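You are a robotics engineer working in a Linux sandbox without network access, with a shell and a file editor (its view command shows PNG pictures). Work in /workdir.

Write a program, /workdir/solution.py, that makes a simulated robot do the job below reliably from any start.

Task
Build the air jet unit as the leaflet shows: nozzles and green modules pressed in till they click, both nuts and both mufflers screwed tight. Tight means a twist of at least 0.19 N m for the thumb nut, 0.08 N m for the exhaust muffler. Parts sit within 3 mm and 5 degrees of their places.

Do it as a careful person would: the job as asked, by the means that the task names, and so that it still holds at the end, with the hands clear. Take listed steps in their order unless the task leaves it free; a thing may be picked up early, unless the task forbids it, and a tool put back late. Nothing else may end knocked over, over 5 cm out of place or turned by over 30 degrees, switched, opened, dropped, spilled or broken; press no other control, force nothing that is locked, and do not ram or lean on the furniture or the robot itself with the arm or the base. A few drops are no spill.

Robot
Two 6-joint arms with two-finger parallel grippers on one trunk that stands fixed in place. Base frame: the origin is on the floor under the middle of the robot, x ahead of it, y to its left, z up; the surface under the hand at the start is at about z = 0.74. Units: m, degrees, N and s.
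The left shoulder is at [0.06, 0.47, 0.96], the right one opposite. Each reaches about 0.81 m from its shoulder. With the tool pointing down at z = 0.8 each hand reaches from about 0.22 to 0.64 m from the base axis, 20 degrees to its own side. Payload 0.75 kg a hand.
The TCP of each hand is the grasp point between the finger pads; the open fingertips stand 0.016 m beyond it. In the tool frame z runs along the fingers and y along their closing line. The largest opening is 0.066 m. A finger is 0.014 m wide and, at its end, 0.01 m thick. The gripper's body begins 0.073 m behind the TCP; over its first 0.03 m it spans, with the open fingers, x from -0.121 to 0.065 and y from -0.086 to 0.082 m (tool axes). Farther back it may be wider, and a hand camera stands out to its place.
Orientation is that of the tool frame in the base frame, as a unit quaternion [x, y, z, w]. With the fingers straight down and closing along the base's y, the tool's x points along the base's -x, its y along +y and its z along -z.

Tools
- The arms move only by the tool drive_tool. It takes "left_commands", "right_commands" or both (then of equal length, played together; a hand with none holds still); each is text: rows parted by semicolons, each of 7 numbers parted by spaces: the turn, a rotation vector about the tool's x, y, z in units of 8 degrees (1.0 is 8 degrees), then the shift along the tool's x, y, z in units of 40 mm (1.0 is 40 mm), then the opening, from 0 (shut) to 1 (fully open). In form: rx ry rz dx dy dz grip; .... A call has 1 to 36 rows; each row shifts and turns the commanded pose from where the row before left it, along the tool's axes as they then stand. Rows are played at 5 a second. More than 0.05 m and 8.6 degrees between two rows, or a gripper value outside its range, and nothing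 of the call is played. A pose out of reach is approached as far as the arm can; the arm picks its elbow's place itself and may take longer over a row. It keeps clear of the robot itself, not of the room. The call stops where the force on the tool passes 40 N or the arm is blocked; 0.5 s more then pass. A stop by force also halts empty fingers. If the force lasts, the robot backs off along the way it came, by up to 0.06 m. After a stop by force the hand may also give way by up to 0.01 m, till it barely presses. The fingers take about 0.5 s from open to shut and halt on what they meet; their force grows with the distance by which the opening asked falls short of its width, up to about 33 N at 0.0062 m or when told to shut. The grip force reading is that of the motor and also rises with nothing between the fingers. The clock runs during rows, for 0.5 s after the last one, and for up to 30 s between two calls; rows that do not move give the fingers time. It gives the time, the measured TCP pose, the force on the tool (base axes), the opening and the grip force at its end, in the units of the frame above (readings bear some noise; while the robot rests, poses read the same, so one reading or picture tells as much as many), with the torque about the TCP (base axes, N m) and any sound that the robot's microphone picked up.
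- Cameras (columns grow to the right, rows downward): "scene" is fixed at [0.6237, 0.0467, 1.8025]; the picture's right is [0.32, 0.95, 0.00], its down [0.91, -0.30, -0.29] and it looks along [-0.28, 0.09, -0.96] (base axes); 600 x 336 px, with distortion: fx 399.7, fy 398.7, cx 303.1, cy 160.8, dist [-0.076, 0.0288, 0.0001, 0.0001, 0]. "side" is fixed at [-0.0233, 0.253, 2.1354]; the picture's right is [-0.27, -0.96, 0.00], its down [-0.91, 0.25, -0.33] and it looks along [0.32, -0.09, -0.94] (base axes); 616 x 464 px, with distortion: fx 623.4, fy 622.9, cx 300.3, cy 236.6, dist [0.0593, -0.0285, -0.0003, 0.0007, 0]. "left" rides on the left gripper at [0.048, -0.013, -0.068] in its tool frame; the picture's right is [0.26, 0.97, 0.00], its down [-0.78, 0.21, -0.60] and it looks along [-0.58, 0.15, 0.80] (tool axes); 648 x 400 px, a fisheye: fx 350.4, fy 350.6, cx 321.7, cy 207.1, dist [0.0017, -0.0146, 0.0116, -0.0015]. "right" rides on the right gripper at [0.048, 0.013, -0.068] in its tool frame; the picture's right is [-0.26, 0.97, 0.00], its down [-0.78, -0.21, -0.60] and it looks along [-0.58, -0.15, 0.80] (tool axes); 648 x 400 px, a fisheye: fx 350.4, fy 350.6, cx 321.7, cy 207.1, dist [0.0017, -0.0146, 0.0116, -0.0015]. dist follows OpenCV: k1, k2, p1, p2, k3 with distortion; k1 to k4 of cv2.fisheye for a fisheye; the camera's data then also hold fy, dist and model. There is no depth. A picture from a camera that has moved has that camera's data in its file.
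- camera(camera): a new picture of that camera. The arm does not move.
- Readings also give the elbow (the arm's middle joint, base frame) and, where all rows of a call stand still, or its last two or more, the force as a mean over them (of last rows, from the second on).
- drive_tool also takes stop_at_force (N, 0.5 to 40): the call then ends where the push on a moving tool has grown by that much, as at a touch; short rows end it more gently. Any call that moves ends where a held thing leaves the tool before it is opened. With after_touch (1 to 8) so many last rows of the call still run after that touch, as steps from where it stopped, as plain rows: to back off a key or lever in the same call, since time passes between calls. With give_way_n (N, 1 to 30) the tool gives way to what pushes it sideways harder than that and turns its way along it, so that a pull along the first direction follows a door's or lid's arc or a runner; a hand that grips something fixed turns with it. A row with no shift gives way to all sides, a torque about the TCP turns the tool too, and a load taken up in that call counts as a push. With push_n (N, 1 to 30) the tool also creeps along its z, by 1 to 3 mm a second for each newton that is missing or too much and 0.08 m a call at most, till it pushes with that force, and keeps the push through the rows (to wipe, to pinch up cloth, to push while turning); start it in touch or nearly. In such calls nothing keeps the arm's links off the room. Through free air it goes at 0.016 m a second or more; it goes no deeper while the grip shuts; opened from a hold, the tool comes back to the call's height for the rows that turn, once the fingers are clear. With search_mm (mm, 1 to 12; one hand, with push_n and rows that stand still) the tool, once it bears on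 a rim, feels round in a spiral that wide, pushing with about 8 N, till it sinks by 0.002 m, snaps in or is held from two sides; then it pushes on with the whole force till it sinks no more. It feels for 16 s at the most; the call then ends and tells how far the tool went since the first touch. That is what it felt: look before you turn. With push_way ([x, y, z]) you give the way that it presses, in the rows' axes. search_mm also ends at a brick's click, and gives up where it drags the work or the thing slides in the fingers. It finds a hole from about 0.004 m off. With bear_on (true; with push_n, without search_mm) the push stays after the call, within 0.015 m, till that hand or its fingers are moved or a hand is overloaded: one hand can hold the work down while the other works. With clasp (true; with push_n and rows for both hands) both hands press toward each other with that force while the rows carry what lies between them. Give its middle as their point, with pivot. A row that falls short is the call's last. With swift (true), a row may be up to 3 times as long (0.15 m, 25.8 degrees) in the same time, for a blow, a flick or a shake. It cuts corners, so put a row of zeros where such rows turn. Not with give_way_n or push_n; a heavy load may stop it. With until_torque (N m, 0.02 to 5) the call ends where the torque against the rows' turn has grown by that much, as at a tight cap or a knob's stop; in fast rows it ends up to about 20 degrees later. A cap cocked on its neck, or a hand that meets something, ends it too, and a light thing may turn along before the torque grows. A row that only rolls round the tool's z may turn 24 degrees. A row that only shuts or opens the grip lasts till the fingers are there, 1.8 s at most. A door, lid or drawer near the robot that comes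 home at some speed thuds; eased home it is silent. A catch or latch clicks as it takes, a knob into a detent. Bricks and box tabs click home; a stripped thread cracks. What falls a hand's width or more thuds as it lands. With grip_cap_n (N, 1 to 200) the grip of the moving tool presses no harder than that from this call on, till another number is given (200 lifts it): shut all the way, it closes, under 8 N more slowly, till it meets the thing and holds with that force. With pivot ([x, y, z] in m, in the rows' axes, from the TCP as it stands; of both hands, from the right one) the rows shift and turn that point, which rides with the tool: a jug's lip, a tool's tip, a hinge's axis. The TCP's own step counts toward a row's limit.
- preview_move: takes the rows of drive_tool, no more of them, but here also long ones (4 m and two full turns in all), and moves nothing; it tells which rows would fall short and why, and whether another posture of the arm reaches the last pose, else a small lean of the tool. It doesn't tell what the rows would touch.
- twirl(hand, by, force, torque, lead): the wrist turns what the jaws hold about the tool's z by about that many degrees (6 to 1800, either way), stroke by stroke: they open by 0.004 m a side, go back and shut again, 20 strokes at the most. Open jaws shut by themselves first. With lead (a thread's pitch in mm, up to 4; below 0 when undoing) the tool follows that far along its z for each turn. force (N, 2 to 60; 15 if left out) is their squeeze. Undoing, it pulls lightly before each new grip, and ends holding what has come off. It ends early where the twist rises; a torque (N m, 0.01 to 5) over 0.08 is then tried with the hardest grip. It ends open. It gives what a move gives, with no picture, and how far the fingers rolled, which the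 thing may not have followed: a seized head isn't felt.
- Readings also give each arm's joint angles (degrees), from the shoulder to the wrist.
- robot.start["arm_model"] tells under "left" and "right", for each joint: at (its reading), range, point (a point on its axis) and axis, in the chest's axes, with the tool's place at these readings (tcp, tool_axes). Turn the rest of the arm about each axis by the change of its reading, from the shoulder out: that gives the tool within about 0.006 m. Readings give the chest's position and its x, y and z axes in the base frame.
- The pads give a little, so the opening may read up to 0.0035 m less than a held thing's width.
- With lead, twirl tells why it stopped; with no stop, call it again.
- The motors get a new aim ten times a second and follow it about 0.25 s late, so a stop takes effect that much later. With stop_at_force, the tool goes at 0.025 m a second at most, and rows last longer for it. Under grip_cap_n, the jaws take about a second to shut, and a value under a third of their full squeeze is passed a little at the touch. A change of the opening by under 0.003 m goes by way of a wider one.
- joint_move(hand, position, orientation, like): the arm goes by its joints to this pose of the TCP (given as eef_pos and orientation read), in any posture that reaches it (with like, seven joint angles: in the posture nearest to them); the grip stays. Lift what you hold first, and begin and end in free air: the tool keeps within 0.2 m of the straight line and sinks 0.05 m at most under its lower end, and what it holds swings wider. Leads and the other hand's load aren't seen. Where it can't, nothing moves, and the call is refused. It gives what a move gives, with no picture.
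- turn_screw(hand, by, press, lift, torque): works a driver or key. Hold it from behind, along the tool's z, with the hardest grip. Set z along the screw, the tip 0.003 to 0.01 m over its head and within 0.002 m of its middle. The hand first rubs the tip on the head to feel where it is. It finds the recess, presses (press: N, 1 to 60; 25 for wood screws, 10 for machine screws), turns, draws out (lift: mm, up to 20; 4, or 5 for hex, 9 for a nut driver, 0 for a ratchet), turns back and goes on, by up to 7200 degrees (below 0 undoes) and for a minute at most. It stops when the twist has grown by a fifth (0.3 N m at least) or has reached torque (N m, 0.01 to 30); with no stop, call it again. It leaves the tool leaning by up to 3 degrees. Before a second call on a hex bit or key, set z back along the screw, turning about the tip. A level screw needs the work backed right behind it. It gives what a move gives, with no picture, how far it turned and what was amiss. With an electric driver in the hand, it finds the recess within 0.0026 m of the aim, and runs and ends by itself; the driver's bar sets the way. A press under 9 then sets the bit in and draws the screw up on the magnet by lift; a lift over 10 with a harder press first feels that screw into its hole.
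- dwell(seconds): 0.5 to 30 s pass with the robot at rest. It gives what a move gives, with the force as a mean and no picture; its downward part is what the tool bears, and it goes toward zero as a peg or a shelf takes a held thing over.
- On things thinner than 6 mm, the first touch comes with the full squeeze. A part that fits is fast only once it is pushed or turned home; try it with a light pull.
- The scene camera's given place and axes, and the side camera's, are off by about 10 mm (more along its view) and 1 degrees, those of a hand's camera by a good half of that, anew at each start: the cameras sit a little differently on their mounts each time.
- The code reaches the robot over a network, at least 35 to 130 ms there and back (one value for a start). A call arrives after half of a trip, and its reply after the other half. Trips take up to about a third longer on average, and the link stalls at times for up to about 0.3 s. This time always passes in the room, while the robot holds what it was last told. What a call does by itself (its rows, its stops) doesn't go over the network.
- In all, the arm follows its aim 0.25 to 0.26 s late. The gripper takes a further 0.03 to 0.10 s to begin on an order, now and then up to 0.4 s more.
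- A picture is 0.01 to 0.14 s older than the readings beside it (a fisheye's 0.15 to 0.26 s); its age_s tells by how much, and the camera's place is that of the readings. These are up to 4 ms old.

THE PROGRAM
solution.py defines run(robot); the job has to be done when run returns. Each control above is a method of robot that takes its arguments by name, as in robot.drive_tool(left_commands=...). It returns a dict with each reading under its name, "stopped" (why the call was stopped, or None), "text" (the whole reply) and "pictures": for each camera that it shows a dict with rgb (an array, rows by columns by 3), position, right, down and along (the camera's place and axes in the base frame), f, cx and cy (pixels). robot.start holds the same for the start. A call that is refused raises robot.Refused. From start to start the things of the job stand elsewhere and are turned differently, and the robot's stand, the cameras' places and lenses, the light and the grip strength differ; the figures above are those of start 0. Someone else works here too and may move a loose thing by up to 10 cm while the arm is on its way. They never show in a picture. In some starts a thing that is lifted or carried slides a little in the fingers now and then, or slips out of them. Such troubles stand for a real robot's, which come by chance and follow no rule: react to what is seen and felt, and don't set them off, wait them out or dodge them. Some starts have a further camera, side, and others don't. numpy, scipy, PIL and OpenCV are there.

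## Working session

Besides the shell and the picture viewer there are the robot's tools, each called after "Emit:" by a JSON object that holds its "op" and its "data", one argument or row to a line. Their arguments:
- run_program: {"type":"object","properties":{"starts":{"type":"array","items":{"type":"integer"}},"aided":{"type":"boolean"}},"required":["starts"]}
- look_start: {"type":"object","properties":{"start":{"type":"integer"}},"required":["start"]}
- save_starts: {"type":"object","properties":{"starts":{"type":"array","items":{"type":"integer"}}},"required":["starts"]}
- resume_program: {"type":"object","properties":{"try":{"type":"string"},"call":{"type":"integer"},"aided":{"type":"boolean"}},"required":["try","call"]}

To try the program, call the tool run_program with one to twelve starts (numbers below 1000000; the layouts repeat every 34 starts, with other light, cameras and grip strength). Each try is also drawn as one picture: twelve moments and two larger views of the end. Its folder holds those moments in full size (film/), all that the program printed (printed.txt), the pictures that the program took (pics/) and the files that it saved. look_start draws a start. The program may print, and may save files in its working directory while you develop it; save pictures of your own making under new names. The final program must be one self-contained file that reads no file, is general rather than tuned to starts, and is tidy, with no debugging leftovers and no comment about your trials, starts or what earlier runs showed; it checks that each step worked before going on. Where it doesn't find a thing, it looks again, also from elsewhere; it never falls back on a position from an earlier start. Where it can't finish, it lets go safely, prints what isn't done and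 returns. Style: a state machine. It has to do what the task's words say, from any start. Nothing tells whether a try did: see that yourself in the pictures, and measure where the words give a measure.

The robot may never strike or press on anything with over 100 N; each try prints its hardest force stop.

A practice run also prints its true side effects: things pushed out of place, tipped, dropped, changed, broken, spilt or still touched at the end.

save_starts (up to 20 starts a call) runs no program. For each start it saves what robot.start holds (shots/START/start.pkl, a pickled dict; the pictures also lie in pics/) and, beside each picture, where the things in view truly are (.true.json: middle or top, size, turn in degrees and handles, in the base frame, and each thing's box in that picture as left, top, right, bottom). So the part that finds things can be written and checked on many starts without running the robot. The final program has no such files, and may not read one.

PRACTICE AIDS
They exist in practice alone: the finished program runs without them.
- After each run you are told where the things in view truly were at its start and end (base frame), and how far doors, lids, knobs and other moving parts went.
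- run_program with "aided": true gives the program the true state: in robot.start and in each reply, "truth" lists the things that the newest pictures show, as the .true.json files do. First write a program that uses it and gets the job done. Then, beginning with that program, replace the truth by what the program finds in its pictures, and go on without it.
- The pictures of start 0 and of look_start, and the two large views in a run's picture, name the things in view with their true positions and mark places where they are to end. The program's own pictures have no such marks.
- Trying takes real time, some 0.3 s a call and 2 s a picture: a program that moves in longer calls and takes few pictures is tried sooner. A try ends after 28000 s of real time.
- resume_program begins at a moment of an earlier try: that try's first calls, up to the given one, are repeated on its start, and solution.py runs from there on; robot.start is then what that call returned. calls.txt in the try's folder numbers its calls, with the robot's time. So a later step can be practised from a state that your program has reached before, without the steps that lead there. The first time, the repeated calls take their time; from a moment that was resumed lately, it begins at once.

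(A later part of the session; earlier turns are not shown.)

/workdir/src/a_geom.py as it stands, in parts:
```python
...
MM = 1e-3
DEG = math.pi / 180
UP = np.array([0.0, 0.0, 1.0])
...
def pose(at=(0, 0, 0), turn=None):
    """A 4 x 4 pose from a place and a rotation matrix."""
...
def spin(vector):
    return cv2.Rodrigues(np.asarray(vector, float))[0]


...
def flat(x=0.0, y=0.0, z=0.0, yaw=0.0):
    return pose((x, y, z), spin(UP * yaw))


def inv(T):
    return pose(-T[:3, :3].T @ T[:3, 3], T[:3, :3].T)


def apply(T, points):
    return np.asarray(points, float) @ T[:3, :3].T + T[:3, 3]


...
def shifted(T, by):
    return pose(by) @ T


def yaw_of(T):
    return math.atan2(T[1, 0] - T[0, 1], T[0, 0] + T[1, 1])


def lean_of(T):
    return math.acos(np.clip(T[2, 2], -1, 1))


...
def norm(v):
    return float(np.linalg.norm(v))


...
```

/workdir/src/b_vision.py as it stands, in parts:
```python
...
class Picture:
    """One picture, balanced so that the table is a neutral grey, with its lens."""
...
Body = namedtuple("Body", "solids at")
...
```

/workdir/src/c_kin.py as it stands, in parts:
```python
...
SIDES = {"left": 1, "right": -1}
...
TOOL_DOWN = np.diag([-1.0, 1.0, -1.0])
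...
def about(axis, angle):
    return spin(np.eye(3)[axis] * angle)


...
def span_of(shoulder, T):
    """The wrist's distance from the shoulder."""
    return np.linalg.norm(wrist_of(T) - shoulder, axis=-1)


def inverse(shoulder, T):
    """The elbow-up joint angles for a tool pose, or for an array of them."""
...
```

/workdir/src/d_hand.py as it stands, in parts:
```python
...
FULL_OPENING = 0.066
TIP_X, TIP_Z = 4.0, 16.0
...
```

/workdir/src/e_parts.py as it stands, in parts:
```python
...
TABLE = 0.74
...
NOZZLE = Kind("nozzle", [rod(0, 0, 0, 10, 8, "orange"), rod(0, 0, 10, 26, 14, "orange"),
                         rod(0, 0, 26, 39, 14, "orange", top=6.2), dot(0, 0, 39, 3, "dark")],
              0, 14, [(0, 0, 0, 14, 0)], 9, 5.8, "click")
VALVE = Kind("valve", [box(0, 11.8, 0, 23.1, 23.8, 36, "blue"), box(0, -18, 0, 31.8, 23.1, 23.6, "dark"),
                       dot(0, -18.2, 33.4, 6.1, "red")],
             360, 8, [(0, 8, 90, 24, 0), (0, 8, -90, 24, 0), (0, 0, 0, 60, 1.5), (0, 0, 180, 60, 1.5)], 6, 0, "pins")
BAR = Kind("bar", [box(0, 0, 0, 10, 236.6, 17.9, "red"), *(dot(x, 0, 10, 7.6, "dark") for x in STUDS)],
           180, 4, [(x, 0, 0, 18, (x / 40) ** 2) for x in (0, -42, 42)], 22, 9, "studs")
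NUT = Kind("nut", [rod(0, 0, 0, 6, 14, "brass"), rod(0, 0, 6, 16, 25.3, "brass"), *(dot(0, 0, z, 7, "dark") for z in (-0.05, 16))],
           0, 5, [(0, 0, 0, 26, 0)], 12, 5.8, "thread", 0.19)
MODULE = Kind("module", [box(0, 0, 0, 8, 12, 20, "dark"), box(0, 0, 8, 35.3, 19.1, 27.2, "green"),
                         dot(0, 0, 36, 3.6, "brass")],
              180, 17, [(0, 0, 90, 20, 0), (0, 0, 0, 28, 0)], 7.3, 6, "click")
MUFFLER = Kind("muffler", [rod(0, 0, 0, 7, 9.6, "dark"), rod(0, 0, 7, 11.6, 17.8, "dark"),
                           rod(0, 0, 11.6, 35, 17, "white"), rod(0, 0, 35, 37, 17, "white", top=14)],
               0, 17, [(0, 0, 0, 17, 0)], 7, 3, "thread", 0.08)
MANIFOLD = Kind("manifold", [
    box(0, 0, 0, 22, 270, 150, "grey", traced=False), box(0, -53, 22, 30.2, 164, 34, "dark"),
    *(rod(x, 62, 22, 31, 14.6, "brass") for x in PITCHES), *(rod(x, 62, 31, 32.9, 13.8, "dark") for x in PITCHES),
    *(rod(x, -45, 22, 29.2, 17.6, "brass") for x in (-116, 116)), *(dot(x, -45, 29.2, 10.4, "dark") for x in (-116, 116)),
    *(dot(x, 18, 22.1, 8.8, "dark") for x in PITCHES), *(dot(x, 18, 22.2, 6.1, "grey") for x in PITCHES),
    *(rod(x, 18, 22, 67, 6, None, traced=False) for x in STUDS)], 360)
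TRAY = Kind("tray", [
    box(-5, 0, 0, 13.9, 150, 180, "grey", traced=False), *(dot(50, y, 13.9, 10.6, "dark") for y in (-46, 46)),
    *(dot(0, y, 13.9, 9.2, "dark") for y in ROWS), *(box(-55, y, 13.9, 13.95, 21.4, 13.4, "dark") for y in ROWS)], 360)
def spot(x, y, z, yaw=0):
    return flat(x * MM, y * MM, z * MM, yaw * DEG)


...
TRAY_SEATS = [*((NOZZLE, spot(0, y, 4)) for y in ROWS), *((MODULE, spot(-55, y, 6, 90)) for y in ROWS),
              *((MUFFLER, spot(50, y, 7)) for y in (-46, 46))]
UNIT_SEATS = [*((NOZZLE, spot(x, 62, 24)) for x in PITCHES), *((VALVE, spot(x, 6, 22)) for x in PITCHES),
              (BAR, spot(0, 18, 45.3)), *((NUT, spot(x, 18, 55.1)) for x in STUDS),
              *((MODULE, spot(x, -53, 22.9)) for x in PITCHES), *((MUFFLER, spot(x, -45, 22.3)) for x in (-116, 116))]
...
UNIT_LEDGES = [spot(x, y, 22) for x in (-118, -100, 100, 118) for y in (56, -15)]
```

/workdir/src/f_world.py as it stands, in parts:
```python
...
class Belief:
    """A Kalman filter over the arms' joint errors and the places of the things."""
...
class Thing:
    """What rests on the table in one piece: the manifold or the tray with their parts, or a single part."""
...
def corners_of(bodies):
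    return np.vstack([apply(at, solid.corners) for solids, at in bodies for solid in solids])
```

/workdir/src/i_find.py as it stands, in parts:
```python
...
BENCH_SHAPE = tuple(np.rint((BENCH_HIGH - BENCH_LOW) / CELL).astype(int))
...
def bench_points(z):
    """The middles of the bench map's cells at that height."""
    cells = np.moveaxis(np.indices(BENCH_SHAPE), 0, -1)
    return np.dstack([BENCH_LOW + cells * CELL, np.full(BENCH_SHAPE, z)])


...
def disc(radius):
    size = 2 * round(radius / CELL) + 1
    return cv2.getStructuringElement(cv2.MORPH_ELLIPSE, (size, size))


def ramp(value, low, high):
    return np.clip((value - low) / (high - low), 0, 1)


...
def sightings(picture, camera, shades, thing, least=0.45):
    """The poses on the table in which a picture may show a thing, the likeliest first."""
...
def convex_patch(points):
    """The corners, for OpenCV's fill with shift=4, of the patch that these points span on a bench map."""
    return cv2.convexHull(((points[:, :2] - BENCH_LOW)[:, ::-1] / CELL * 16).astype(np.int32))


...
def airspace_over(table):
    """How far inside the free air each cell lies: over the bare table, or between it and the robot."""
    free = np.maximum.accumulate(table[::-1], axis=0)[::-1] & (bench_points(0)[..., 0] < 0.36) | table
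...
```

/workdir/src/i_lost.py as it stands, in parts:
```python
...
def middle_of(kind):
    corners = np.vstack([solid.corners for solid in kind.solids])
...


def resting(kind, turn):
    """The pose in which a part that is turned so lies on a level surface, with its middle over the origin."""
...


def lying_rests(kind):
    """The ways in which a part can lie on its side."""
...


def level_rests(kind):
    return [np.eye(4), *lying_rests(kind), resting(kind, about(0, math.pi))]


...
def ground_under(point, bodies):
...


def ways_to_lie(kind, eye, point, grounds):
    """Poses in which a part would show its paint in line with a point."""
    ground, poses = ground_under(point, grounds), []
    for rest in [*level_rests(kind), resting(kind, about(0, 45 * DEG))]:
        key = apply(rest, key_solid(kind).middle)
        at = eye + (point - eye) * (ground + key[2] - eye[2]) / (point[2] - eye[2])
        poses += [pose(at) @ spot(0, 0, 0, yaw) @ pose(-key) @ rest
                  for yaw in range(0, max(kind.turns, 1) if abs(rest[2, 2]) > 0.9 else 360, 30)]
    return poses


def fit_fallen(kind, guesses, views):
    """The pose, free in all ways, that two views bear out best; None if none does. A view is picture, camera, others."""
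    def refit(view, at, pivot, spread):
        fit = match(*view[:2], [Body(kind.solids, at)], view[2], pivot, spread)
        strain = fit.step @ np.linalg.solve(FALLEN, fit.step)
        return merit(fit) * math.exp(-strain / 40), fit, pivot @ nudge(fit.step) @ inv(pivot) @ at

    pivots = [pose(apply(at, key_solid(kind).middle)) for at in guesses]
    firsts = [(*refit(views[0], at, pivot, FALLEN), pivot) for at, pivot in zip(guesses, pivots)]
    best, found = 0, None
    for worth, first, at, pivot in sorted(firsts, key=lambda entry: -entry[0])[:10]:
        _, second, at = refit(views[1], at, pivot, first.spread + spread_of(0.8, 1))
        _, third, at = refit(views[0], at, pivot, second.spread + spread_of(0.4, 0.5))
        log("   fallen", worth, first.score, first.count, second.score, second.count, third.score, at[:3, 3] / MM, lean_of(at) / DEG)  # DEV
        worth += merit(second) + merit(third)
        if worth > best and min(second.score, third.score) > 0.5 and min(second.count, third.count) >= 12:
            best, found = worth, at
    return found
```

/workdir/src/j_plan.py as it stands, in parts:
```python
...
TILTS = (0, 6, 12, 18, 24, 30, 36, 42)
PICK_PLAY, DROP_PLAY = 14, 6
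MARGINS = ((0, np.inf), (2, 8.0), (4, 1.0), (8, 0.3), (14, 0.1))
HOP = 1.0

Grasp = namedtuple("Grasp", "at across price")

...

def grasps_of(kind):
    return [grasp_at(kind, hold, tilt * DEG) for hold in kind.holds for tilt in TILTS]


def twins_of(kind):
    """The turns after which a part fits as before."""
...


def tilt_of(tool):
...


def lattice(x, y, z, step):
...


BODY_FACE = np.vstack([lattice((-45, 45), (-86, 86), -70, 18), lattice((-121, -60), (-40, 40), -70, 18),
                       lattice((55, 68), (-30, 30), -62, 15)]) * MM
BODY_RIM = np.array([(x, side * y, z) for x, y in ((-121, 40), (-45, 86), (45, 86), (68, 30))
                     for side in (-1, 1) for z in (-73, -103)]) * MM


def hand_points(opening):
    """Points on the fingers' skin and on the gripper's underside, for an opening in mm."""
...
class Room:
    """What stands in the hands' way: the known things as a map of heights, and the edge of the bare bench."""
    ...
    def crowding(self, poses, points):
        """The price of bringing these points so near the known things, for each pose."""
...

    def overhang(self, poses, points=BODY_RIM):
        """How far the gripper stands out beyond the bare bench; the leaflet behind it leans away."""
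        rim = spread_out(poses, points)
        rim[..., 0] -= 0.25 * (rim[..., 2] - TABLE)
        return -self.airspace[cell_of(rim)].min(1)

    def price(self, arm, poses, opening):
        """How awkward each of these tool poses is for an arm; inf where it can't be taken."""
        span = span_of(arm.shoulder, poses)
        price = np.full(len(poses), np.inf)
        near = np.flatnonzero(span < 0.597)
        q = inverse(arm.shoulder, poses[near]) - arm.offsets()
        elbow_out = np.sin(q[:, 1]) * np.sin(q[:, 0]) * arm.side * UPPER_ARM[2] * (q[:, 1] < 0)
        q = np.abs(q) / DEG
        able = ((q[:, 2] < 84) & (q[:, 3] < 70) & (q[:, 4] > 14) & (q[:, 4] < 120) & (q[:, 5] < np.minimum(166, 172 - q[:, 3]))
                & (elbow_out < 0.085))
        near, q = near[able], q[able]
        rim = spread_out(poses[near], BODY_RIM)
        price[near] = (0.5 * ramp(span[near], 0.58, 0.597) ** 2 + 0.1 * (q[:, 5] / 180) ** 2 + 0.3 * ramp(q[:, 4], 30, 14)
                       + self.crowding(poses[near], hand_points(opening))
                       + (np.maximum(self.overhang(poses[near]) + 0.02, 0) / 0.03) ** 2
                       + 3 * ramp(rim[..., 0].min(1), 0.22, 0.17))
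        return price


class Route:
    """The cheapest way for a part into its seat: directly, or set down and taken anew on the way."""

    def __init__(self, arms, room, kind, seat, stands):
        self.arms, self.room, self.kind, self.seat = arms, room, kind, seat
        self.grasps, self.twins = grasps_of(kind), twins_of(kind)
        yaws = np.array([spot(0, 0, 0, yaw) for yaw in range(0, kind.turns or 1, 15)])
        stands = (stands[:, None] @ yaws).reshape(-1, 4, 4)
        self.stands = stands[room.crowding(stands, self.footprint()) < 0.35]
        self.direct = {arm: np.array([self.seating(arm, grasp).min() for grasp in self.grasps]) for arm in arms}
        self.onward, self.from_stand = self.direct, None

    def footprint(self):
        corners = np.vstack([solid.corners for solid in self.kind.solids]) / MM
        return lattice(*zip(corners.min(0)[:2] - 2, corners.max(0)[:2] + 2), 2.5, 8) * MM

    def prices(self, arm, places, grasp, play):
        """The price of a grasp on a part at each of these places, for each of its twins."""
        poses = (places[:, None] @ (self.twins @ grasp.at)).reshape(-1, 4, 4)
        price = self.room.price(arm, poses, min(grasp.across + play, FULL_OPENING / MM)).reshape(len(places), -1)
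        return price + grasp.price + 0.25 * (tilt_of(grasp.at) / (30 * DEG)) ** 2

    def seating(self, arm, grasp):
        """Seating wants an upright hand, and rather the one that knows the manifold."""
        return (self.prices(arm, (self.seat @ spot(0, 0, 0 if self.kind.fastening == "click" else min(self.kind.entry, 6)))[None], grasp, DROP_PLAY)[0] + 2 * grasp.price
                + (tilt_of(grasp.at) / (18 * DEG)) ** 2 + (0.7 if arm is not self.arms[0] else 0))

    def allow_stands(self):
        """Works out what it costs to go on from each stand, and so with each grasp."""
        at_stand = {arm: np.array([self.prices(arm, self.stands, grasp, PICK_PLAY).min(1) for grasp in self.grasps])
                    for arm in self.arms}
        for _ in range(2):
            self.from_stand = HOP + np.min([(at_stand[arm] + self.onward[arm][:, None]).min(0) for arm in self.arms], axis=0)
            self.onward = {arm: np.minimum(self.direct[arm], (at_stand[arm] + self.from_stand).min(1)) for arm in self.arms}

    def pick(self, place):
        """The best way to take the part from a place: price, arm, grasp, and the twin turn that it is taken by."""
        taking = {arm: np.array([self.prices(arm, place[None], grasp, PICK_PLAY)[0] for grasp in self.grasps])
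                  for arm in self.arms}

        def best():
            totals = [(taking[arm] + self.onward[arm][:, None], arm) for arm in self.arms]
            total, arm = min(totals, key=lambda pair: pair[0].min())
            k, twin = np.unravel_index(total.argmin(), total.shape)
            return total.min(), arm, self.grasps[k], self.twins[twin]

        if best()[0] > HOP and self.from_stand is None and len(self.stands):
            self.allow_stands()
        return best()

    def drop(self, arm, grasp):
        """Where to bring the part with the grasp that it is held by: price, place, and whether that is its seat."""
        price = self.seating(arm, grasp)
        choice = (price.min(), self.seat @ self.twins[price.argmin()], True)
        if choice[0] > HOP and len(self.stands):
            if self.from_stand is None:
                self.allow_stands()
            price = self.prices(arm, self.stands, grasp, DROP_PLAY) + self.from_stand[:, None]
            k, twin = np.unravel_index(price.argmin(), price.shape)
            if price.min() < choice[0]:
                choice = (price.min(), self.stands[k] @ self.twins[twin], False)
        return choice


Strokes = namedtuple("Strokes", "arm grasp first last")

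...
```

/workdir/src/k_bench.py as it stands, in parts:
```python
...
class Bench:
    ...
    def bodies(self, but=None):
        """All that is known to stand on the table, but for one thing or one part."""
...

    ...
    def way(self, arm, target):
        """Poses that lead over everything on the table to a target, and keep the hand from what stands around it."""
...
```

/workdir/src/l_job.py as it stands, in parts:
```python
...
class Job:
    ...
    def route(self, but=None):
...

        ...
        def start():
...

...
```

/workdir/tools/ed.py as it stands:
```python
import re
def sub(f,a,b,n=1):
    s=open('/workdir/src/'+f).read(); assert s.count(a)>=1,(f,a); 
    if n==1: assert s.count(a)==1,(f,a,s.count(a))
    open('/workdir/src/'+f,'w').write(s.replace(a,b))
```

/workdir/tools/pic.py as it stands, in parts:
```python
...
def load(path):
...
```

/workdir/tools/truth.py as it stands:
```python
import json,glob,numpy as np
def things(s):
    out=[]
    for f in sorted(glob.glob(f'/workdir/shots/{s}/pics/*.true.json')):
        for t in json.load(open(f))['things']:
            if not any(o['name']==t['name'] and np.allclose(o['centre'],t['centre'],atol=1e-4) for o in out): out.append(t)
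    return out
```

```bash
cd /workdir; cp -r src /tmp/src_018; python3 - <<'E'
import sys; sys.path[:0]=['tools']
from ed import sub
# ---- fallen parts
sub('i_lost.py','''    for rest in [*level_rests(kind), resting(kind, about(0, 45 * DEG))]:''','''    for rest in [*level_rests(kind), *(resting(kind, about(0, lean * DEG)) for lean in (45, 135))]:''')
sub('i_lost.py','''    """The pose, free in all ways, that two views bear out best; None if none does. A view is picture, camera, others."""''',
'''    """The pose near one of the guesses that two views bear out best, or None. A view is picture, camera, other bodies."""''')
sub('i_lost.py','min(second.score, third.score) > 0.5 and','second.score + third.score > 1.35 and')
s=open('src/i_lost.py').read()
s+='''

def laid_down(kind, at, grounds):
    """A fitted pose, set square on what is under it where it is nearly so."""
    if not kind.turns:
        at = at @ flat(yaw=math.atan2(-at[2, 0], at[2, 1]))
    axis = np.abs(at[2, :3]).argmax()
    if abs(at[2, axis]) < math.cos(11 * DEG):
        return at
    middle = apply(at, middle_of(kind))
    at = pose(middle, spin(np.cross(at[:3, axis] * np.sign(at[2, axis]), UP))) @ shifted(at, -middle)
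    gap = corners_of([Body(kind.solids, at)])[:, 2].min() - ground_under(middle, grounds)
    return shifted(at, -UP * gap) if abs(gap) < 4.5 * MM else at
'''
open('src/i_lost.py','w').write(s)

# ---- planning
sub('j_plan.py','''def grasps_of(kind):''','''def rolled_grasp(kind, hold, tilt, gap):
    """A grasp from the side or from below, with the fingertips a gap (mm) over what the part lies or stands on."""
    x, y, yaw, across, price = hold
    corners = apply(inv(spot(x, y, 0, yaw)), corners_of([Body(kind.solids, np.eye(4))])) / MM
    c, s = abs(math.cos(tilt)), abs(math.sin(tilt))
    depth = min(8, ((corners[:, 0] * np.sign(tilt)).max() - gap - 7 * c) / max(s, 0.01))
    clear = depth * c + 7 * s + gap
    z = max(kind.solids, key=lambda solid: solid.radius).middle[2] / MM - (7 - depth) * s * math.cos(tilt)
    z = max(z, clear) if math.cos(tilt) > 0.5 else min(z, corners[:, 2].max() - clear) if math.cos(tilt) < -0.5 else z
    at = spot(x, y, z, yaw) @ pose(turn=TOOL_DOWN @ about(1, -tilt)) @ spot(0, 0, depth - TIP_Z)
    return Grasp(at, across, price + gap - 1.3)


def rolled_grasps(kind):
    angles = [(side * tilt, 1.3) for tilt in (45, 60, 75, 90, 105, 120, 135, 150, 180) for side in (1, -1)]
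    return [rolled_grasp(kind, hold, tilt * DEG, gap) for hold in kind.holds for tilt, gap in angles + [(90, 3.5), (-90, 3.5)]]


def grasps_of(kind):''')
sub('j_plan.py','''BODY_FACE = np.vstack([lattice((-45, 45), (-86, 86), -70, 18), lattice((-121, -60), (-40, 40), -70, 18),
                       lattice((55, 68), (-30, 30), -62, 15)]) * MM
BODY_RIM = np.array([(x, side * y, z) for x, y in ((-121, 40), (-45, 86), (45, 86), (68, 30))
                     for side in (-1, 1) for z in (-73, -103)]) * MM
''','''BODY_FACE = np.vstack([lattice((-45, 45), (-86, 86), -70, 18), lattice((-96, -60), (-40, 40), -70, 18),
                       lattice((55, 68), (-30, 30), -62, 15), lattice((45, 45), (-86, 86), -103, 18),
                       *(lattice((x, x), (-40, 40), z, 18) for x, z in ((-108, -83), (-121, -97), (-121, -120), (68, -90)))]) * MM
BODY_RIM = np.array([(x, side * y, z) for x, y, low in ((-121, 40, -97), (-45, 86, -73), (45, 86, -73), (68, 30, -73))
                     for side in (-1, 1) for z in (low, low - 30)]) * MM
WRIST_RIM = lattice((-45, 45), (-45, 45), -215, 90) * MM
''')
sub('j_plan.py','''        near = np.flatnonzero(span < 0.597)
''','''        near = np.flatnonzero((span < 0.597) & (poses[:, 2, 2] < -math.cos(53 * DEG)) & (np.abs(poses[:, 2, 1]) < 0.42))
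''')
sub('j_plan.py','''                & (elbow_out < 0.085))''','''                & (elbow_out < 0.085) & (self.overhang(poses[near], WRIST_RIM) < np.maximum(self.overhang(poses[near]), 0)))''')
s=open('src/j_plan.py').read()
a=s.index('class Route:'); b=s.index('Strokes = namedtuple')
s=s[:a]+'''class Route:
    """The cheapest way for a part into its seat: directly, or set down and taken anew on the way.

    A part that has toppled is rolled upright by quarter turns, with the hand leaning to one side and then to the other.
    """

    def __init__(self, arms, room, kind, seat, places, toppled=False):
        self.arms, self.room, self.kind, self.seat = arms, room, kind, seat
        self.grasps, self.twins = grasps_of(kind), twins_of(kind)
        stands = [place @ spot(0, 0, 0, yaw) for place in places for yaw in range(0, kind.turns or 1, 15)]
        if toppled:
            self.grasps += rolled_grasps(kind)
            lying = [spot(0, 0, 0, yaw) @ rest for rest in lying_rests(kind) for yaw in range(0, 360, 30)]
            stands += [place @ rest for place in places[::3] if place[2, 3] < TABLE + MM for rest in lying]
        stands = np.array(stands).reshape(-1, 4, 4)
        self.stands = stands[room.standing(kind, stands) < 0.35]
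        self.direct = {arm: np.array([self.seating(arm, grasp).min() for grasp in self.grasps]) for arm in arms}
        self.onward, self.from_stand = self.direct, None

    def prices(self, arm, places, grasp, play):
        """The price of a grasp on a part at each of these places, for each of its twins."""
        poses = (places[:, None] @ (self.twins @ grasp.at)).reshape(-1, 4, 4)
        price = self.room.price(arm, poses, min(grasp.across + play, FULL_OPENING / MM))
        price += 0.25 * (np.arccos(np.clip(-poses[:, 2, 2], -1, 1)) / (30 * DEG)) ** 2 + (poses[:, 2, 1] / 0.15) ** 2
        return price.reshape(len(places), -1) + grasp.price

    def seating(self, arm, grasp):
        """Seating wants an upright hand, and rather the one that knows the manifold."""
        let_go_at = self.seat @ spot(0, 0, 0 if self.kind.fastening == "click" else min(self.kind.entry, 6))
        return (self.prices(arm, let_go_at[None], grasp, DROP_PLAY)[0] + 2 * grasp.price
                + (tilt_of(grasp.at) / (18 * DEG)) ** 2 + (0.7 if arm is not self.arms[0] else 0))

    def allow_stands(self):
        """Works out what it costs to go on from each stand, and so with each grasp."""
        at_stand = {arm: np.array([self.prices(arm, self.stands, grasp, PICK_PLAY).min(1) for grasp in self.grasps])
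                    for arm in self.arms}
        for _ in range(5):
            self.from_stand = HOP + np.min([(at_stand[arm] + self.onward[arm][:, None]).min(0) for arm in self.arms], axis=0)
            self.onward = {arm: np.minimum(self.direct[arm], (at_stand[arm] + self.from_stand).min(1)) for arm in self.arms}

    def pick(self, place):
        """The best way to take the part from a place: price, arm, grasp, and the twin turn that it is taken by."""
        taking = {arm: np.array([self.prices(arm, place[None], grasp, PICK_PLAY)[0] for grasp in self.grasps])
                  for arm in self.arms}

        def best():
            totals = [(taking[arm] + self.onward[arm][:, None], arm) for arm in self.arms]
            total, arm = min(totals, key=lambda pair: pair[0].min())
            k, twin = np.unravel_index(total.argmin(), total.shape)
            return total.min(), arm, self.grasps[k], self.twins[twin]

        if best()[0] > HOP and self.from_stand is None and len(self.stands):
            self.allow_stands()
        return best()

    def drop(self, arm, grasp, aside=False):
        """Where to bring the part with the grasp that it is held by: price, place, and whether that is its seat."""
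        price = self.seating(arm, grasp) + (np.inf if aside else 0)
        choice = (price.min(), self.seat @ self.twins[price.argmin()], True)
        if choice[0] > HOP and len(self.stands):
            if self.from_stand is None:
                self.allow_stands()
            price = self.prices(arm, self.stands, grasp, DROP_PLAY) + self.from_stand[:, None]
            k, twin = np.unravel_index(price.argmin(), price.shape)
            if price.min() < choice[0]:
                choice = (price.min(), self.stands[k] @ self.twins[twin], False)
        return choice


Rake = namedtuple("Rake", "price arm start end leaves")


def rakes(arm, route, at):
    """Ways of drawing a far bar nearer by one end, with shut fingers set behind it; it swings about its far part."""
    room, near, side = Room([Body(BAR.solids, at)], route.room.airspace.reshape(BENCH_SHAPE)), *np.sign(apply(inv(at), arm.shoulder)[:2])
    out = at[:3, 3] - arm.shoulder
    hands = [flat(yaw=math.atan2(out[1], out[0]) + turn * DEG) @ pose(turn=TOOL_DOWN @ about(1, -tilt * DEG)) @ spot(7, 0, -TIP_Z)
             for tilt in (18, 24, 30, 36, 42, 48) for turn in (-30, -15, 0, 15, 30)]
    for x in (near * 60, near * 90):
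        pivot = -BAR_SWING / x
        starts = np.array([pose(apply(at, (x * MM, -side * behind * MM, 2.5 * MM))) @ hand for hand in hands for behind in (36, 48)])
        for pull in (30, 50, 70, 90):
            swung = [at @ spot(pivot, 0, 0, share * side * math.atan(pull / (x - pivot)) / DEG) @ spot(-pivot, 0, 0) for share in (0.5, 1)]
            ends = np.array([pose(apply(at, (x * MM, side * (pull - 18) * MM, 2.5 * MM))) @ hand for hand in hands for _ in range(2)])
            price = room.crowding(starts, hand_points(0)) + sum(route.room.price(arm, poses, 0) for poses in (starts, (starts + ends) / 2, ends))
            price = price + route.room.standing(BAR, np.array(swung)).sum()
            if price.min() < np.inf:
                k = price.argmin()
                yield Rake(HOP + price[k] + route.pick(swung[-1])[0], arm, starts[k], ends[k], swung[-1])


'''+s[b:]
s=s.replace('''    def overhang(self, poses''','''    def standing(self, kind, poses):
        """The price of a part's standing in each of these poses."""
        corners = corners_of([Body(kind.solids, np.eye(4))]) / MM
        low, high = corners.min(0), corners.max(0)
        points = np.vstack([lattice(*zip(low[:2] - 2, high[:2] + 2), z, 8) for z in np.linspace(low[2], high[2], 3)]) * MM
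        return self.crowding(pose(UP * 3.5 * MM) @ poses, points) + 10 * ramp(self.overhang(poses, points), 0, 0.03)

    def overhang(self, poses''')
s=s.replace('HOP = 1.0\n','HOP = 1.0\nBAR_SWING = 236 ** 2 / 12\n')
open('src/j_plan.py','w').write(s)
E
cat > tools/tplan.py <<'E'
import sys,pickle,json,time; sys.path[:0]=['/workdir/src','/workdir/tools']
from j_plan import *
import i_find; i_find.log=lambda *a:None
from truth import things
class A:
    def __init__(s,n): s.name=n;s.side=SIDES[n];s.shoulder=np.array([.06,.47*SIDES[n],.96])
    def offsets(s): return np.zeros(6)
arms=[A('left'),A('right')]
def layout(s):
    T=things(s);g=lambda n:[flat(*t['centre'][:2],TABLE,t['yaw']*DEG) for t in T if t['name']==n]
    M=g('valve manifold')[0]@spot(0,-2.5,0);nz=g('air nozzle');tray=flat(*np.mean([a[:3,3] for a in nz],0),yaw_of(nz[0])+math.pi)
    parts=[(k,tray@a) for k,a in TRAY_SEATS]+[(VALVE,a) for a in g('solenoid valve')]+[(BAR,a) for a in g('clamp bar')]+[(NUT,a) for a in g('thumb nut')]
    d=pickle.load(open(f'/workdir/shots/{s}/start.pkl','rb'));p=Picture(d['pictures']['scene'])
    c=[a for a in sightings(p,p.given,(),Thing(Belief(),NUT),.6) if norm((a-parts[-1][1])[:2,3])>.04]
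    parts.append((NUT,c[0] if c else tray@spot(110,0,0)))
    fixed=[Body(MANIFOLD.solids,M),Body(TRAY.solids,tray)]
    pts=corners_of(fixed+[Body(k.solids,a) for k,a in parts])
    m=np.zeros(BENCH_SHAPE,np.uint8);cv2.fillConvexPoly(m,convex_patch(pts),1,shift=4)
    P=bench_points(TABLE);tab=(cv2.dilate(m,disc(.03))>0)|((P[...,0]>pts[:,0].min())&(P[...,0]<.70)&(P[...,1]>-.3)&(P[...,1]<.62))
    st=P[::10,::10][cv2.erode(tab.astype(np.uint8),disc(.016))[::10,::10]>0]
    return M,tray,parts,fixed,airspace_over(tab.astype(np.uint8)),[pose(p) for p in st if p[0]<.62]
def follow(kind,place,seat,room,stands,toppled=False):
    R=Route(arms,room,kind,seat,stands,toppled);txt=''
    for hop in range(6):
        pr,arm,g,tw=R.pick(place)
        if kind is BAR and pr>3:
            r=min((r for a in arms for r in rakes(a,R,place)),key=lambda r:r.price,default=None)
            if r and r.price<pr: txt+='(%.1f rake %.1f %s%d %.0f)'%(pr,r.price,r.arm.name[0],round(tilt_of(r.start)/DEG),norm((r.end-r.start)[:3,3])/MM); place=r.leaves; continue
        if hop==0: txt='%.1f'%pr
        if not np.isfinite(pr): break
        _,place,done=R.drop(arm,g);txt+='%s%d%s'%(arm.name[0].upper(),round(tilt_of(g.at)/DEG),('*' if g.price else '')+('' if done else '~' if lean_of(place)>.2 else '^' if place[2,3]>.75 else '_'))
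        if done: break
    return txt
if __name__=='__main__':
  only=[a for a in sys.argv[1:] if not a.isdigit()]
  for s in [int(a) for a in sys.argv[1:] if a.isdigit()]:
    M,tray,parts,fixed,air,st=layout(s);out=[];t0=time.time();rng=np.random.default_rng(s)
    for kind,seat in UNIT_SEATS:
        cand=[i for i,(k,a) in enumerate(parts) if k is kind];i=min(cand,key=lambda i:norm(parts[i][1][:2,3]-arms[0].shoulder[:2]));place=parts.pop(i)[1]
        room=Room(fixed+[Body(k.solids,a) for k,a in parts],air)
        stands=st+([M@l for l in UNIT_LEDGES] if kind not in(VALVE,BAR) else [])
        if 'fall' in only:
            if len(cand)==2 or kind is BAR:
                rest=level_rests(kind)[rng.integers(1,len(level_rests(kind)))] if kind is not NOZZLE and kind is not MUFFLER else lying_rests(kind)[0]
                at=flat(*place[:2,3],TABLE+(.0139 if kind in(NOZZLE,MODULE,MUFFLER) else 0),rng.uniform(0,6.3))@rest
                t1=time.time(); out.append(kind.name[:2]+'[%d]'%(lean_of(at)/DEG+.5)+follow(kind,at,M@seat,room,stands,True)+'(%.0fs)'%(time.time()-t1))
        elif not only or kind.name in only: out.append(kind.name[:2]+follow(kind,place,M@seat,room,stands))
        fixed.append(Body(kind.solids,M@seat))
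    print(s,' '.join(out),'%.0fs'%(time.time()-t0),flush=True)
E
python3 tools/tplan.py bar 12 18 21 23 32 33 0 7 9 11 & python3 tools/tplan.py fall 1 2 > /tmp/f.txt 2>&1; wait; cat /tmp/f.txt
```

```text
12 bainf 3s
18 bainf 2s
21 bainf 2s
23 ba4.1L36*_L0 2s
32 bainf 2s
33 ba5.1R42*_L0 2s
0 ba0.1L0 1s
7 ba0.7L12 1s
9 ba0.1L0 2s
11 ba2.8L12 2s
1 no[90]3.3R90~L45_L0(2s) va[90]inf(6s) ba[180]inf(3s) nu[90]inf(2s) mo[90]4.0R90~L45_L0(4s) mu[90]3.5R105~L45_L0(3s) 20s
2 no[90]3.5R90~R45_L6(2s) va[90]4.6L90~L45_L0(8s) ba[90]inf(4s) nu[90]3.3L90~L45_L0(3s) mo[90]2.3L45_L0(4s) mu[90]3.2L90~L45_L0(3s) 25s
```

```bash
cd /workdir; cat > /tmp/t.py <<'E'
import sys; sys.path[:0]=['/workdir/tools']
from tplan import *
np.set_printoptions(precision=2,suppress=True,linewidth=200)
for s in (12,21):
    M,tray,parts,fixed,air,st=layout(s)
    at=[a for k,a in parts if k is BAR][0]; print(at[:2,3],yaw_of(at)/DEG)
    room=Room(fixed+[Body(k.solids,a) for k,a in parts if k in(NUT,MODULE,MUFFLER)]+[Body(k.solids,M@a) for k,a in UNIT_SEATS[:8]],air)
    arm=arms[0]; near,side=np.sign(apply(inv(at),arm.shoulder)[:2]); out=at[:3,3]-arm.shoulder
    bar=Room([Body(BAR.solids,at)],air)
    for tilt in (24,36,42,48):
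      for turn in (-15,15):
        hand=flat(yaw=math.atan2(out[1],out[0])+turn*DEG)@pose(turn=TOOL_DOWN@about(1,-tilt*DEG))@spot(7,0,-TIP_Z)
        S=np.array([pose(apply(at,(near*.09,-side*b*MM,2.5*MM)))@hand for b in (24,30,36,48)])
        print(tilt,turn,span_of(arm.shoulder,S),bar.crowding(S,hand_points(0)),room.crowding(S,hand_points(0)),room.price(arm,S,0),inverse(arm.shoulder,S[1])/DEG, apply(S[0],hand_points(0))[:,2].min()-TABLE)
E
python3 /tmp/t.py
```

```text
[0.62 0.05] 88.0
24 -15 [0.59 0.59 0.6  0.61] [inf inf inf inf] [inf inf inf inf] [inf inf inf inf] [-25.92  69.05 -54.58 -12.76  54.44  31.73] -0.0031943130030612776
24 15 [0.58 0.58 0.59 0.6 ] [inf inf inf inf] [inf inf inf inf] [inf inf inf inf] [-30.61  66.09 -48.54   4.57  48.77 -10.76] -0.0031943130030612776
36 -15 [0.55 0.56 0.57 0.58] [inf inf inf inf] [inf inf inf inf] [inf inf inf inf] [-24.18  61.35 -33.81 -30.01  33.45  48.97] -0.005728993532094662
36 15 [0.54 0.55 0.55 0.56] [inf inf inf inf] [inf inf inf inf] [inf inf inf inf] [-31.21  58.85 -28.54  12.85  24.58 -19.07] -0.005728993532094662
42 -15 [0.54 0.55 0.55 0.56] [inf inf inf inf] [inf inf inf inf] [inf inf inf inf] [-23.34  59.93 -27.55 -45.81  26.73  64.8 ] -0.006867828489024119
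42 15 [0.53 0.53 0.54 0.55] [inf inf inf inf] [inf inf inf inf] [inf inf inf inf] [-31.5   57.41 -22.11  25.78  14.47 -32.04] -0.006867828489024119
48 -15 [0.53 0.54 0.54 0.55] [inf inf inf inf] [inf inf inf inf] [inf inf inf inf] [-22.53  59.52 -22.83 -67.71  23.39  86.76] -0.007904027556683624
48 15 [0.52 0.52 0.53 0.54] [inf inf inf inf] [inf inf inf inf] [inf inf inf inf] [-31.78  56.97 -17.17  70.06   7.6  -76.37] -0.007904027556683624
[0.57 0.12] -113.0
24 -15 [0.54 0.55 0.56 0.57] [inf inf inf inf] [inf inf inf inf] [inf inf inf inf] [-21.92  56.84 -29.54 -16.17  42.29  37.48] -0.0031943130030612776
24 15 [0.54 0.54 0.55 0.56] [inf inf inf inf] [inf inf inf inf] [inf inf inf inf] [-26.96  55.06 -25.85   5.12  37.1  -11.04] -0.0031943130030612776
36 -15 [0.51 0.52 0.52 0.54] [inf inf inf inf] [inf inf inf inf] [inf inf inf inf] [-19.96  53.21 -16.56 -40.05  26.64  61.42] -0.005728993532094662
36 15 [0.5  0.51 0.51 0.52] [inf inf inf inf] [inf inf inf inf] [inf inf inf inf] [-27.54  51.14 -12.09  17.72  15.95 -23.7 ] -0.005728993532094662
42 -15 [0.5  0.51 0.51 0.52] [inf inf inf inf] [inf inf inf inf] [inf inf inf inf] [-19.01  52.74 -11.9  -61.36  22.66  82.91] -0.006867828489024119
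42 15 [0.48 0.49 0.5  0.51] [inf inf inf inf] [inf inf inf inf] [inf inf inf inf] [-27.82  50.55  -7.03  49.82   7.41 -55.89] -0.006867828489024119
48 -15 [0.49 0.49 0.5  0.51] [inf inf inf inf] [inf inf inf inf] [inf inf inf inf] [-18.09  53.03  -8.27 -85.88  22.75 107.64] -0.007904027556683624
48 15 [0.47 0.48 0.48 0.5 ] [inf inf inf inf] [inf inf inf inf] [inf inf inf inf] [ -28.1    50.76   -3.02  129.69    8.44 -135.87] -0.007904027556683624
```

```bash
cd /workdir; python3 - <<'E'
import sys; sys.path[:0]=['tools']
from ed import sub
sub('j_plan.py','spot(7, 0, -TIP_Z)','spot(-7, 0, -TIP_Z)')
sub('j_plan.py','for tilt in (18, 24, 30, 36, 42, 48) for turn','for tilt in TILTS[2:] for turn')
sub('j_plan.py','''for behind in (36, 48)])''','''for behind in (26, 34, 42)])''')
sub('j_plan.py','''side * (pull - 18) * MM, 2.5 * MM))) @ hand for hand in hands for _ in range(2)])''','''side * (pull - 16) * MM, 2.5 * MM))) @ hand for hand in hands for _ in range(3)])''')
sub('i_lost.py','''    return [np.eye(4), *lying_rests(kind), resting(kind, about(0, math.pi))]''','''    return [np.eye(4), *lying_rests(kind)] + ([] if kind is BAR else [resting(kind, about(0, math.pi))])''')
E
python3 tools/tplan.py bar $(seq 0 16) > /tmp/f.txt & python3 tools/tplan.py bar $(seq 17 33) > /tmp/g.txt; wait; cat /tmp/f.txt /tmp/g.txt | paste -sd'|'
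```

```text
0 ba0.1L0 2s|1 ba0.1L0 1s|2 ba2.5L0 2s|3 ba0.1L0 1s|4 ba0.1L0 1s|5 ba0.2L6 2s|6 ba0.1L0 1s|7 ba0.7L12 2s|8 ba0.2L0 1s|9 ba0.1L0 2s|10 ba0.1L0 1s|11 ba2.8L12 2s|12 ba(inf rake 3.6 l36 40)L42_L0 3s|13 ba0.1L0 2s|14 ba0.1L0 1s|15 ba0.1L0 1s|16 ba0.5L0 2s|17 ba0.1L0 2s|18 ba(inf rake 2.7 l36 88)L24_L0 3s|19 ba0.1L0 1s|20 ba0.1L0 1s|21 ba(inf rake 1.3 l24 76)L6 2s|22 ba0.1L0 2s|23 ba(4.1 rake 2.9 l24 68)L36_L0 3s|24 ba0.2L0 2s|25 ba0.5L6 1s|26 ba0.3L0 2s|27 ba0.1L0 1s|28 ba0.5L0 2s|29 ba0.5L6 1s|30 ba0.1L0 2s|31 ba0.2L0 1s|32 ba(inf rake 3.8 l24 88)L24_L0 2s|33 ba(5.1 rake 5.0 l24 76)L30_L0 2s
```

```bash
cd /workdir; python3 tools/tplan.py fall $(seq 0 8) > /tmp/f.txt & python3 tools/tplan.py fall $(seq 9 17) > /tmp/g.txt; wait; cat /tmp/f.txt /tmp/g.txt | sed 's/([0-9]*s)//g'
```

```text
0 no[90]3.5R75~R45^L0 va[90]3.6L45_L0 ba[90]inf nu[90]13.2R60~R45_L0 mo[90]4.4R120~L45_L6 mu[90]2.5L45_L0 23s
1 no[90]3.3R90~L45_L0 va[90]inf ba[90]inf nu[180]4.4L135~L45_L0 mo[180]4.9R135~L45_L0 mu[90]3.5R105~L45_L0 23s
2 no[90]3.5R90~R45_L6 va[90]4.6L90~L45_L0 ba[90]inf nu[90]3.3L90~L45_L0 mo[180]5.0L135~R45_L6 mu[90]3.2L90~L45_L0 26s
3 no[90]3.3R90~L45_L0 va[90]4.6L90~L42_L0 ba[90]inf nu[90]3.4L105~L45_L0 mo[90]5.0R45_L0 mu[90]2.3R45_L0 22s
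4 no[90]3.5R90~L45_L0 va[180]inf ba[90]inf nu[180]4.5L135~L45_L0 mo[90]4.0R90~L45_L0 mu[90]3.7L120~L45_L0 24s
5 no[90]4.0R105~L45_L0 va[90]4.6L90~L45_L0 ba[90]inf nu[180]4.5L135~L45_L0 mo[90]2.3L45_L0 mu[90]2.9R45_L6 19s
6 no[90]3.4R90~L45_L0 va[90]3.8L90~L45_L6 ba[90]inf nu[90]3.9R60~R45_L0 mo[90]3.5R90~L45_L0 mu[90]3.2R90~L45_L0 23s
7 no[90]3.5R90~L45_L0 va[90]inf ba[90]inf nu[180]7.4L135~L45_L0 mo[90]3.7R90~R45_L0 mu[90]3.4R90~R45_L6 24s
8 no[90]3.6R75~R45^L0 va[90]inf ba[90]inf nu[180]4.4L135~L45_L0 mo[90]2.6L45_L0 mu[90]3.8R105~L45_L0 17s
9 no[90]3.4R105~L45_L0 va[180]5.8L135~L42_L0 ba[90]inf nu[90]3.4L75~L45_L0 mo[180]5.0R135~L45_L0 mu[90]3.4R75~R45_L0 23s
10 no[90]4.1R90~R45^L0 va[90]inf ba[90]inf nu[90]3.4L45_L0 mo[90]2.7L45_L0 mu[90]4.0R60~R45_L0 23s
11 no[90]4.9R75~R45^L0 va[90]inf ba[90]inf nu[90]inf mo[90]5.8R75~R45_L36_L0 mu[90]3.3L105~L45_L0 18s
12 no[90]3.6R90~R45^L6 va[180]inf ba[90]inf nu[180]4.4L135~L45_L0 mo[90]4.6L135~L45_L0 mu[90]2.3R45_L0 19s
13 no[90]3.7R90~L45_L0 va[180]inf ba[90]inf nu[180]4.4L135~L45_L0 mo[180]7.1L135~L45_L0 mu[90]3.4R90~R45^L0 24s
14 no[90]3.5R105~L45_L0 va[90]inf ba[90]inf nu[90]3.3L90~L45_L0 mo[90]5.3R105~L45_L0 mu[90]2.1L45_L0 24s
15 no[90]3.3R90~R45_L0 va[90]inf ba[90]inf nu[180]4.4L135~L45_L0 mo[180]15.2R135~L90~L45_L0 mu[90]3.2R90~L45_L0 18s
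16 no[90]2.6R45^L0 va[180]5.8L135~L45_L0 ba[90]inf nu[90]3.3L90~L45_L0 mo[90]3.8R105~L45_L0 mu[90]4.4R90~L45_L0 25s
17 no[90]4.2R90~L45_L0 va[90]4.6L90~L42_L0 ba[90]inf nu[90]3.3L90~L45_L0 mo[90]3.7R90~L45_L0 mu[90]3.2R90~L45_L0 24s
```

```bash
cd /workdir; cat > /tmp/t.py <<'E'
import sys; sys.path[:0]=['/workdir/tools']
from tplan import *
np.set_printoptions(precision=2,suppress=True,linewidth=200)
M,tray,parts,fixed,air,st=layout(7)
place=[a for k,a in parts if k is VALVE][0]
room=Room(fixed,air)
R=Route(arms,room,VALVE,M@UNIT_SEATS[4][1],st,True); R.allow_stands()
for rest in level_rests(VALVE):
    at=place@rest
    print(rest[2,:3],R.pick(at)[0],[(int(tilt_of(g.at)/DEG+.5),g.across) for g in R.grasps if np.isfinite(R.prices(arms[0],at[None],g,14)).any()][:30])
E
python3 /tmp/t.py
```

```text
[0. 0. 1.] 2.036486783022171 [(0, 24), (6, 24), (12, 24), (0, 24), (6, 24), (0, 60), (6, 60), (12, 60), (18, 60), (0, 60), (6, 60), (12, 60)]
[0. 1. 0.] 2.5755781587477875 [(42, 24), (90, 24), (90, 24), (45, 24), (60, 24), (75, 24), (90, 24), (90, 24)]
[-1.  0.  0.] inf [(75, 60), (90, 60), (105, 60), (90, 60), (75, 60), (90, 60), (105, 60), (120, 60), (90, 60)]
[ 0. -1.  0.] 3.7338736706581517 [(90, 24), (90, 24), (90, 24), (105, 24), (120, 24), (135, 24), (90, 24)]
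[1. 0. 0.] inf [(75, 60), (90, 60), (105, 60), (90, 60), (60, 60), (75, 60), (90, 60), (105, 60), (90, 60)]
[ 0.  0. -1.] 4.7546408321525915 [(180, 24), (180, 24), (135, 24), (150, 24), (180, 24), (180, 24), (150, 60), (180, 60), (180, 60), (150, 60), (180, 60), (180, 60)]
```

```bash
cd /workdir; python3 - <<'E'
import sys; sys.path[:0]=['tools']
from ed import sub
sub('j_plan.py','(45, 60, 75, 90, 105, 120, 135, 150, 180)','(40, 50, 70, 90, 110, 130, 140, 160, 180)')
sub('j_plan.py','''    z = max(z, clear) if math.cos(tilt) > 0.5 else min(z, corners[:, 2].max() - clear) if math.cos(tilt) < -0.5 else z
''','''    if c > 0.5:
        z = max(z, clear) if math.cos(tilt) > 0 else min(z, corners[:, 2].max() - clear)
''')
sub('j_plan.py','''    room, near, side = Room([Body(BAR.solids, at)], route.room.airspace.reshape(BENCH_SHAPE)), *np.sign(apply(inv(at), arm.shoulder)[:2])
    out = at[:3, 3] - arm.shoulder
''','''    bar = Room([Body(BAR.solids, lies)], route.room.airspace)
    at = flat(*apply(lies, middle_of(BAR))[:2], TABLE, math.atan2(lies[1, 0], lies[0, 0]))
    (near, side), out = np.sign(apply(inv(at), arm.shoulder)[:2]), at[:3, 3] - arm.shoulder
''')
sub('j_plan.py','def rakes(arm, route, at):','def rakes(arm, route, lies):')
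sub('j_plan.py','price = room.crowding(starts, hand_points(0)) +','price = bar.crowding(starts, hand_points(0)) +')
E
python3 /tmp/t.py | cut -c1-60; python3 tools/tplan.py fall 0 1 4 7 > /tmp/f.txt & python3 tools/tplan.py fall 10 11 12 15 > /tmp/g.txt; wait; cat /tmp/f.txt /tmp/g.txt | sed 's/([0-9]*s)//g'
```

```text
[0. 0. 1.] 2.036486783022171 [(0, 24), (6, 24), (12, 24), (0
[0. 1. 0.] 2.5755781587477875 [(42, 24), (90, 24), (90, 24),
[-1.  0.  0.] 11.85181616444595 [(70, 60), (90, 60), (90, 60
[ 0. -1.  0.] 3.8273897787469418 [(90, 24), (90, 24), (90, 2
[1. 0. 0.] 11.855023546306 [(90, 60), (110, 60), (90, 60), (
[ 0.  0. -1.] 4.770730289561924 [(180, 24), (180, 24), (140,
0 no[90]2.6L50^L0 va[90]3.6L42_L0 ba[90](inf rake 2.9 l12 108)L0 nu[90]3.6R70~R50_L0 mo[90]3.8R90~R50_L6 mu[90]2.2R50_L0 24s
1 no[90]3.3R90~L50^L0 va[90]11.0L70*~L50*_L0 ba[90]inf nu[180]4.5L130~L40_L0 mo[180]5.1R140~L50_L0 mu[90]3.4R110~L50^L0 22s
4 no[90]3.3R90~L50^L0 va[180]15.2L140~L42_L0 ba[90]inf nu[180]4.5L140~L50_L0 mo[90]4.0R90~L50^L0 mu[90]4.1L130~L40_L0 26s
7 no[90]3.5R90~R50_L0 va[90]6.7L50*_L0 ba[90](inf rake 1.2 l18 108)L6 nu[180]7.5R140~L50_L0 mo[90]3.7R90~R50_L0 mu[90]3.3R90~R50_L0 28s
10 no[90]3.5R90~L50^L0 va[90]10.7L90*~L40*_L0 ba[90](inf rake 1.1 l12 56)L0 nu[90]3.3L50_L0 mo[90]2.7L50^L0 mu[90]3.5R70~L50^L0 23s
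11 no[90]3.6L110~L50_L0 va[90]9.6L90*~L50*_L0 ba[90](inf rake 22.5 l12 48)L24_L0 nu[90]inf mo[90]6.4R70~R40_L18_L0 mu[90]3.4L110~L50_L0 20s
12 no[90]2.6R50^L0 va[180]11.4L130*~L40*_L6 ba[90](inf rake 5.0 l36 80)L50_L0 nu[180]4.5L140~L50_L0 mo[90]4.5R90~R50_L12 mu[90]2.4R40_L0 23s
15 no[90]3.3R90~R50^L0 va[90]12.0L130*~L40*_L0 ba[90](inf rake 1.2 l12 56)L0 nu[180]4.5L140~L50_L0 mo[180]6.8R140~L90~L50_L0 mu[90]3.2R90~L50^L0 20s
```

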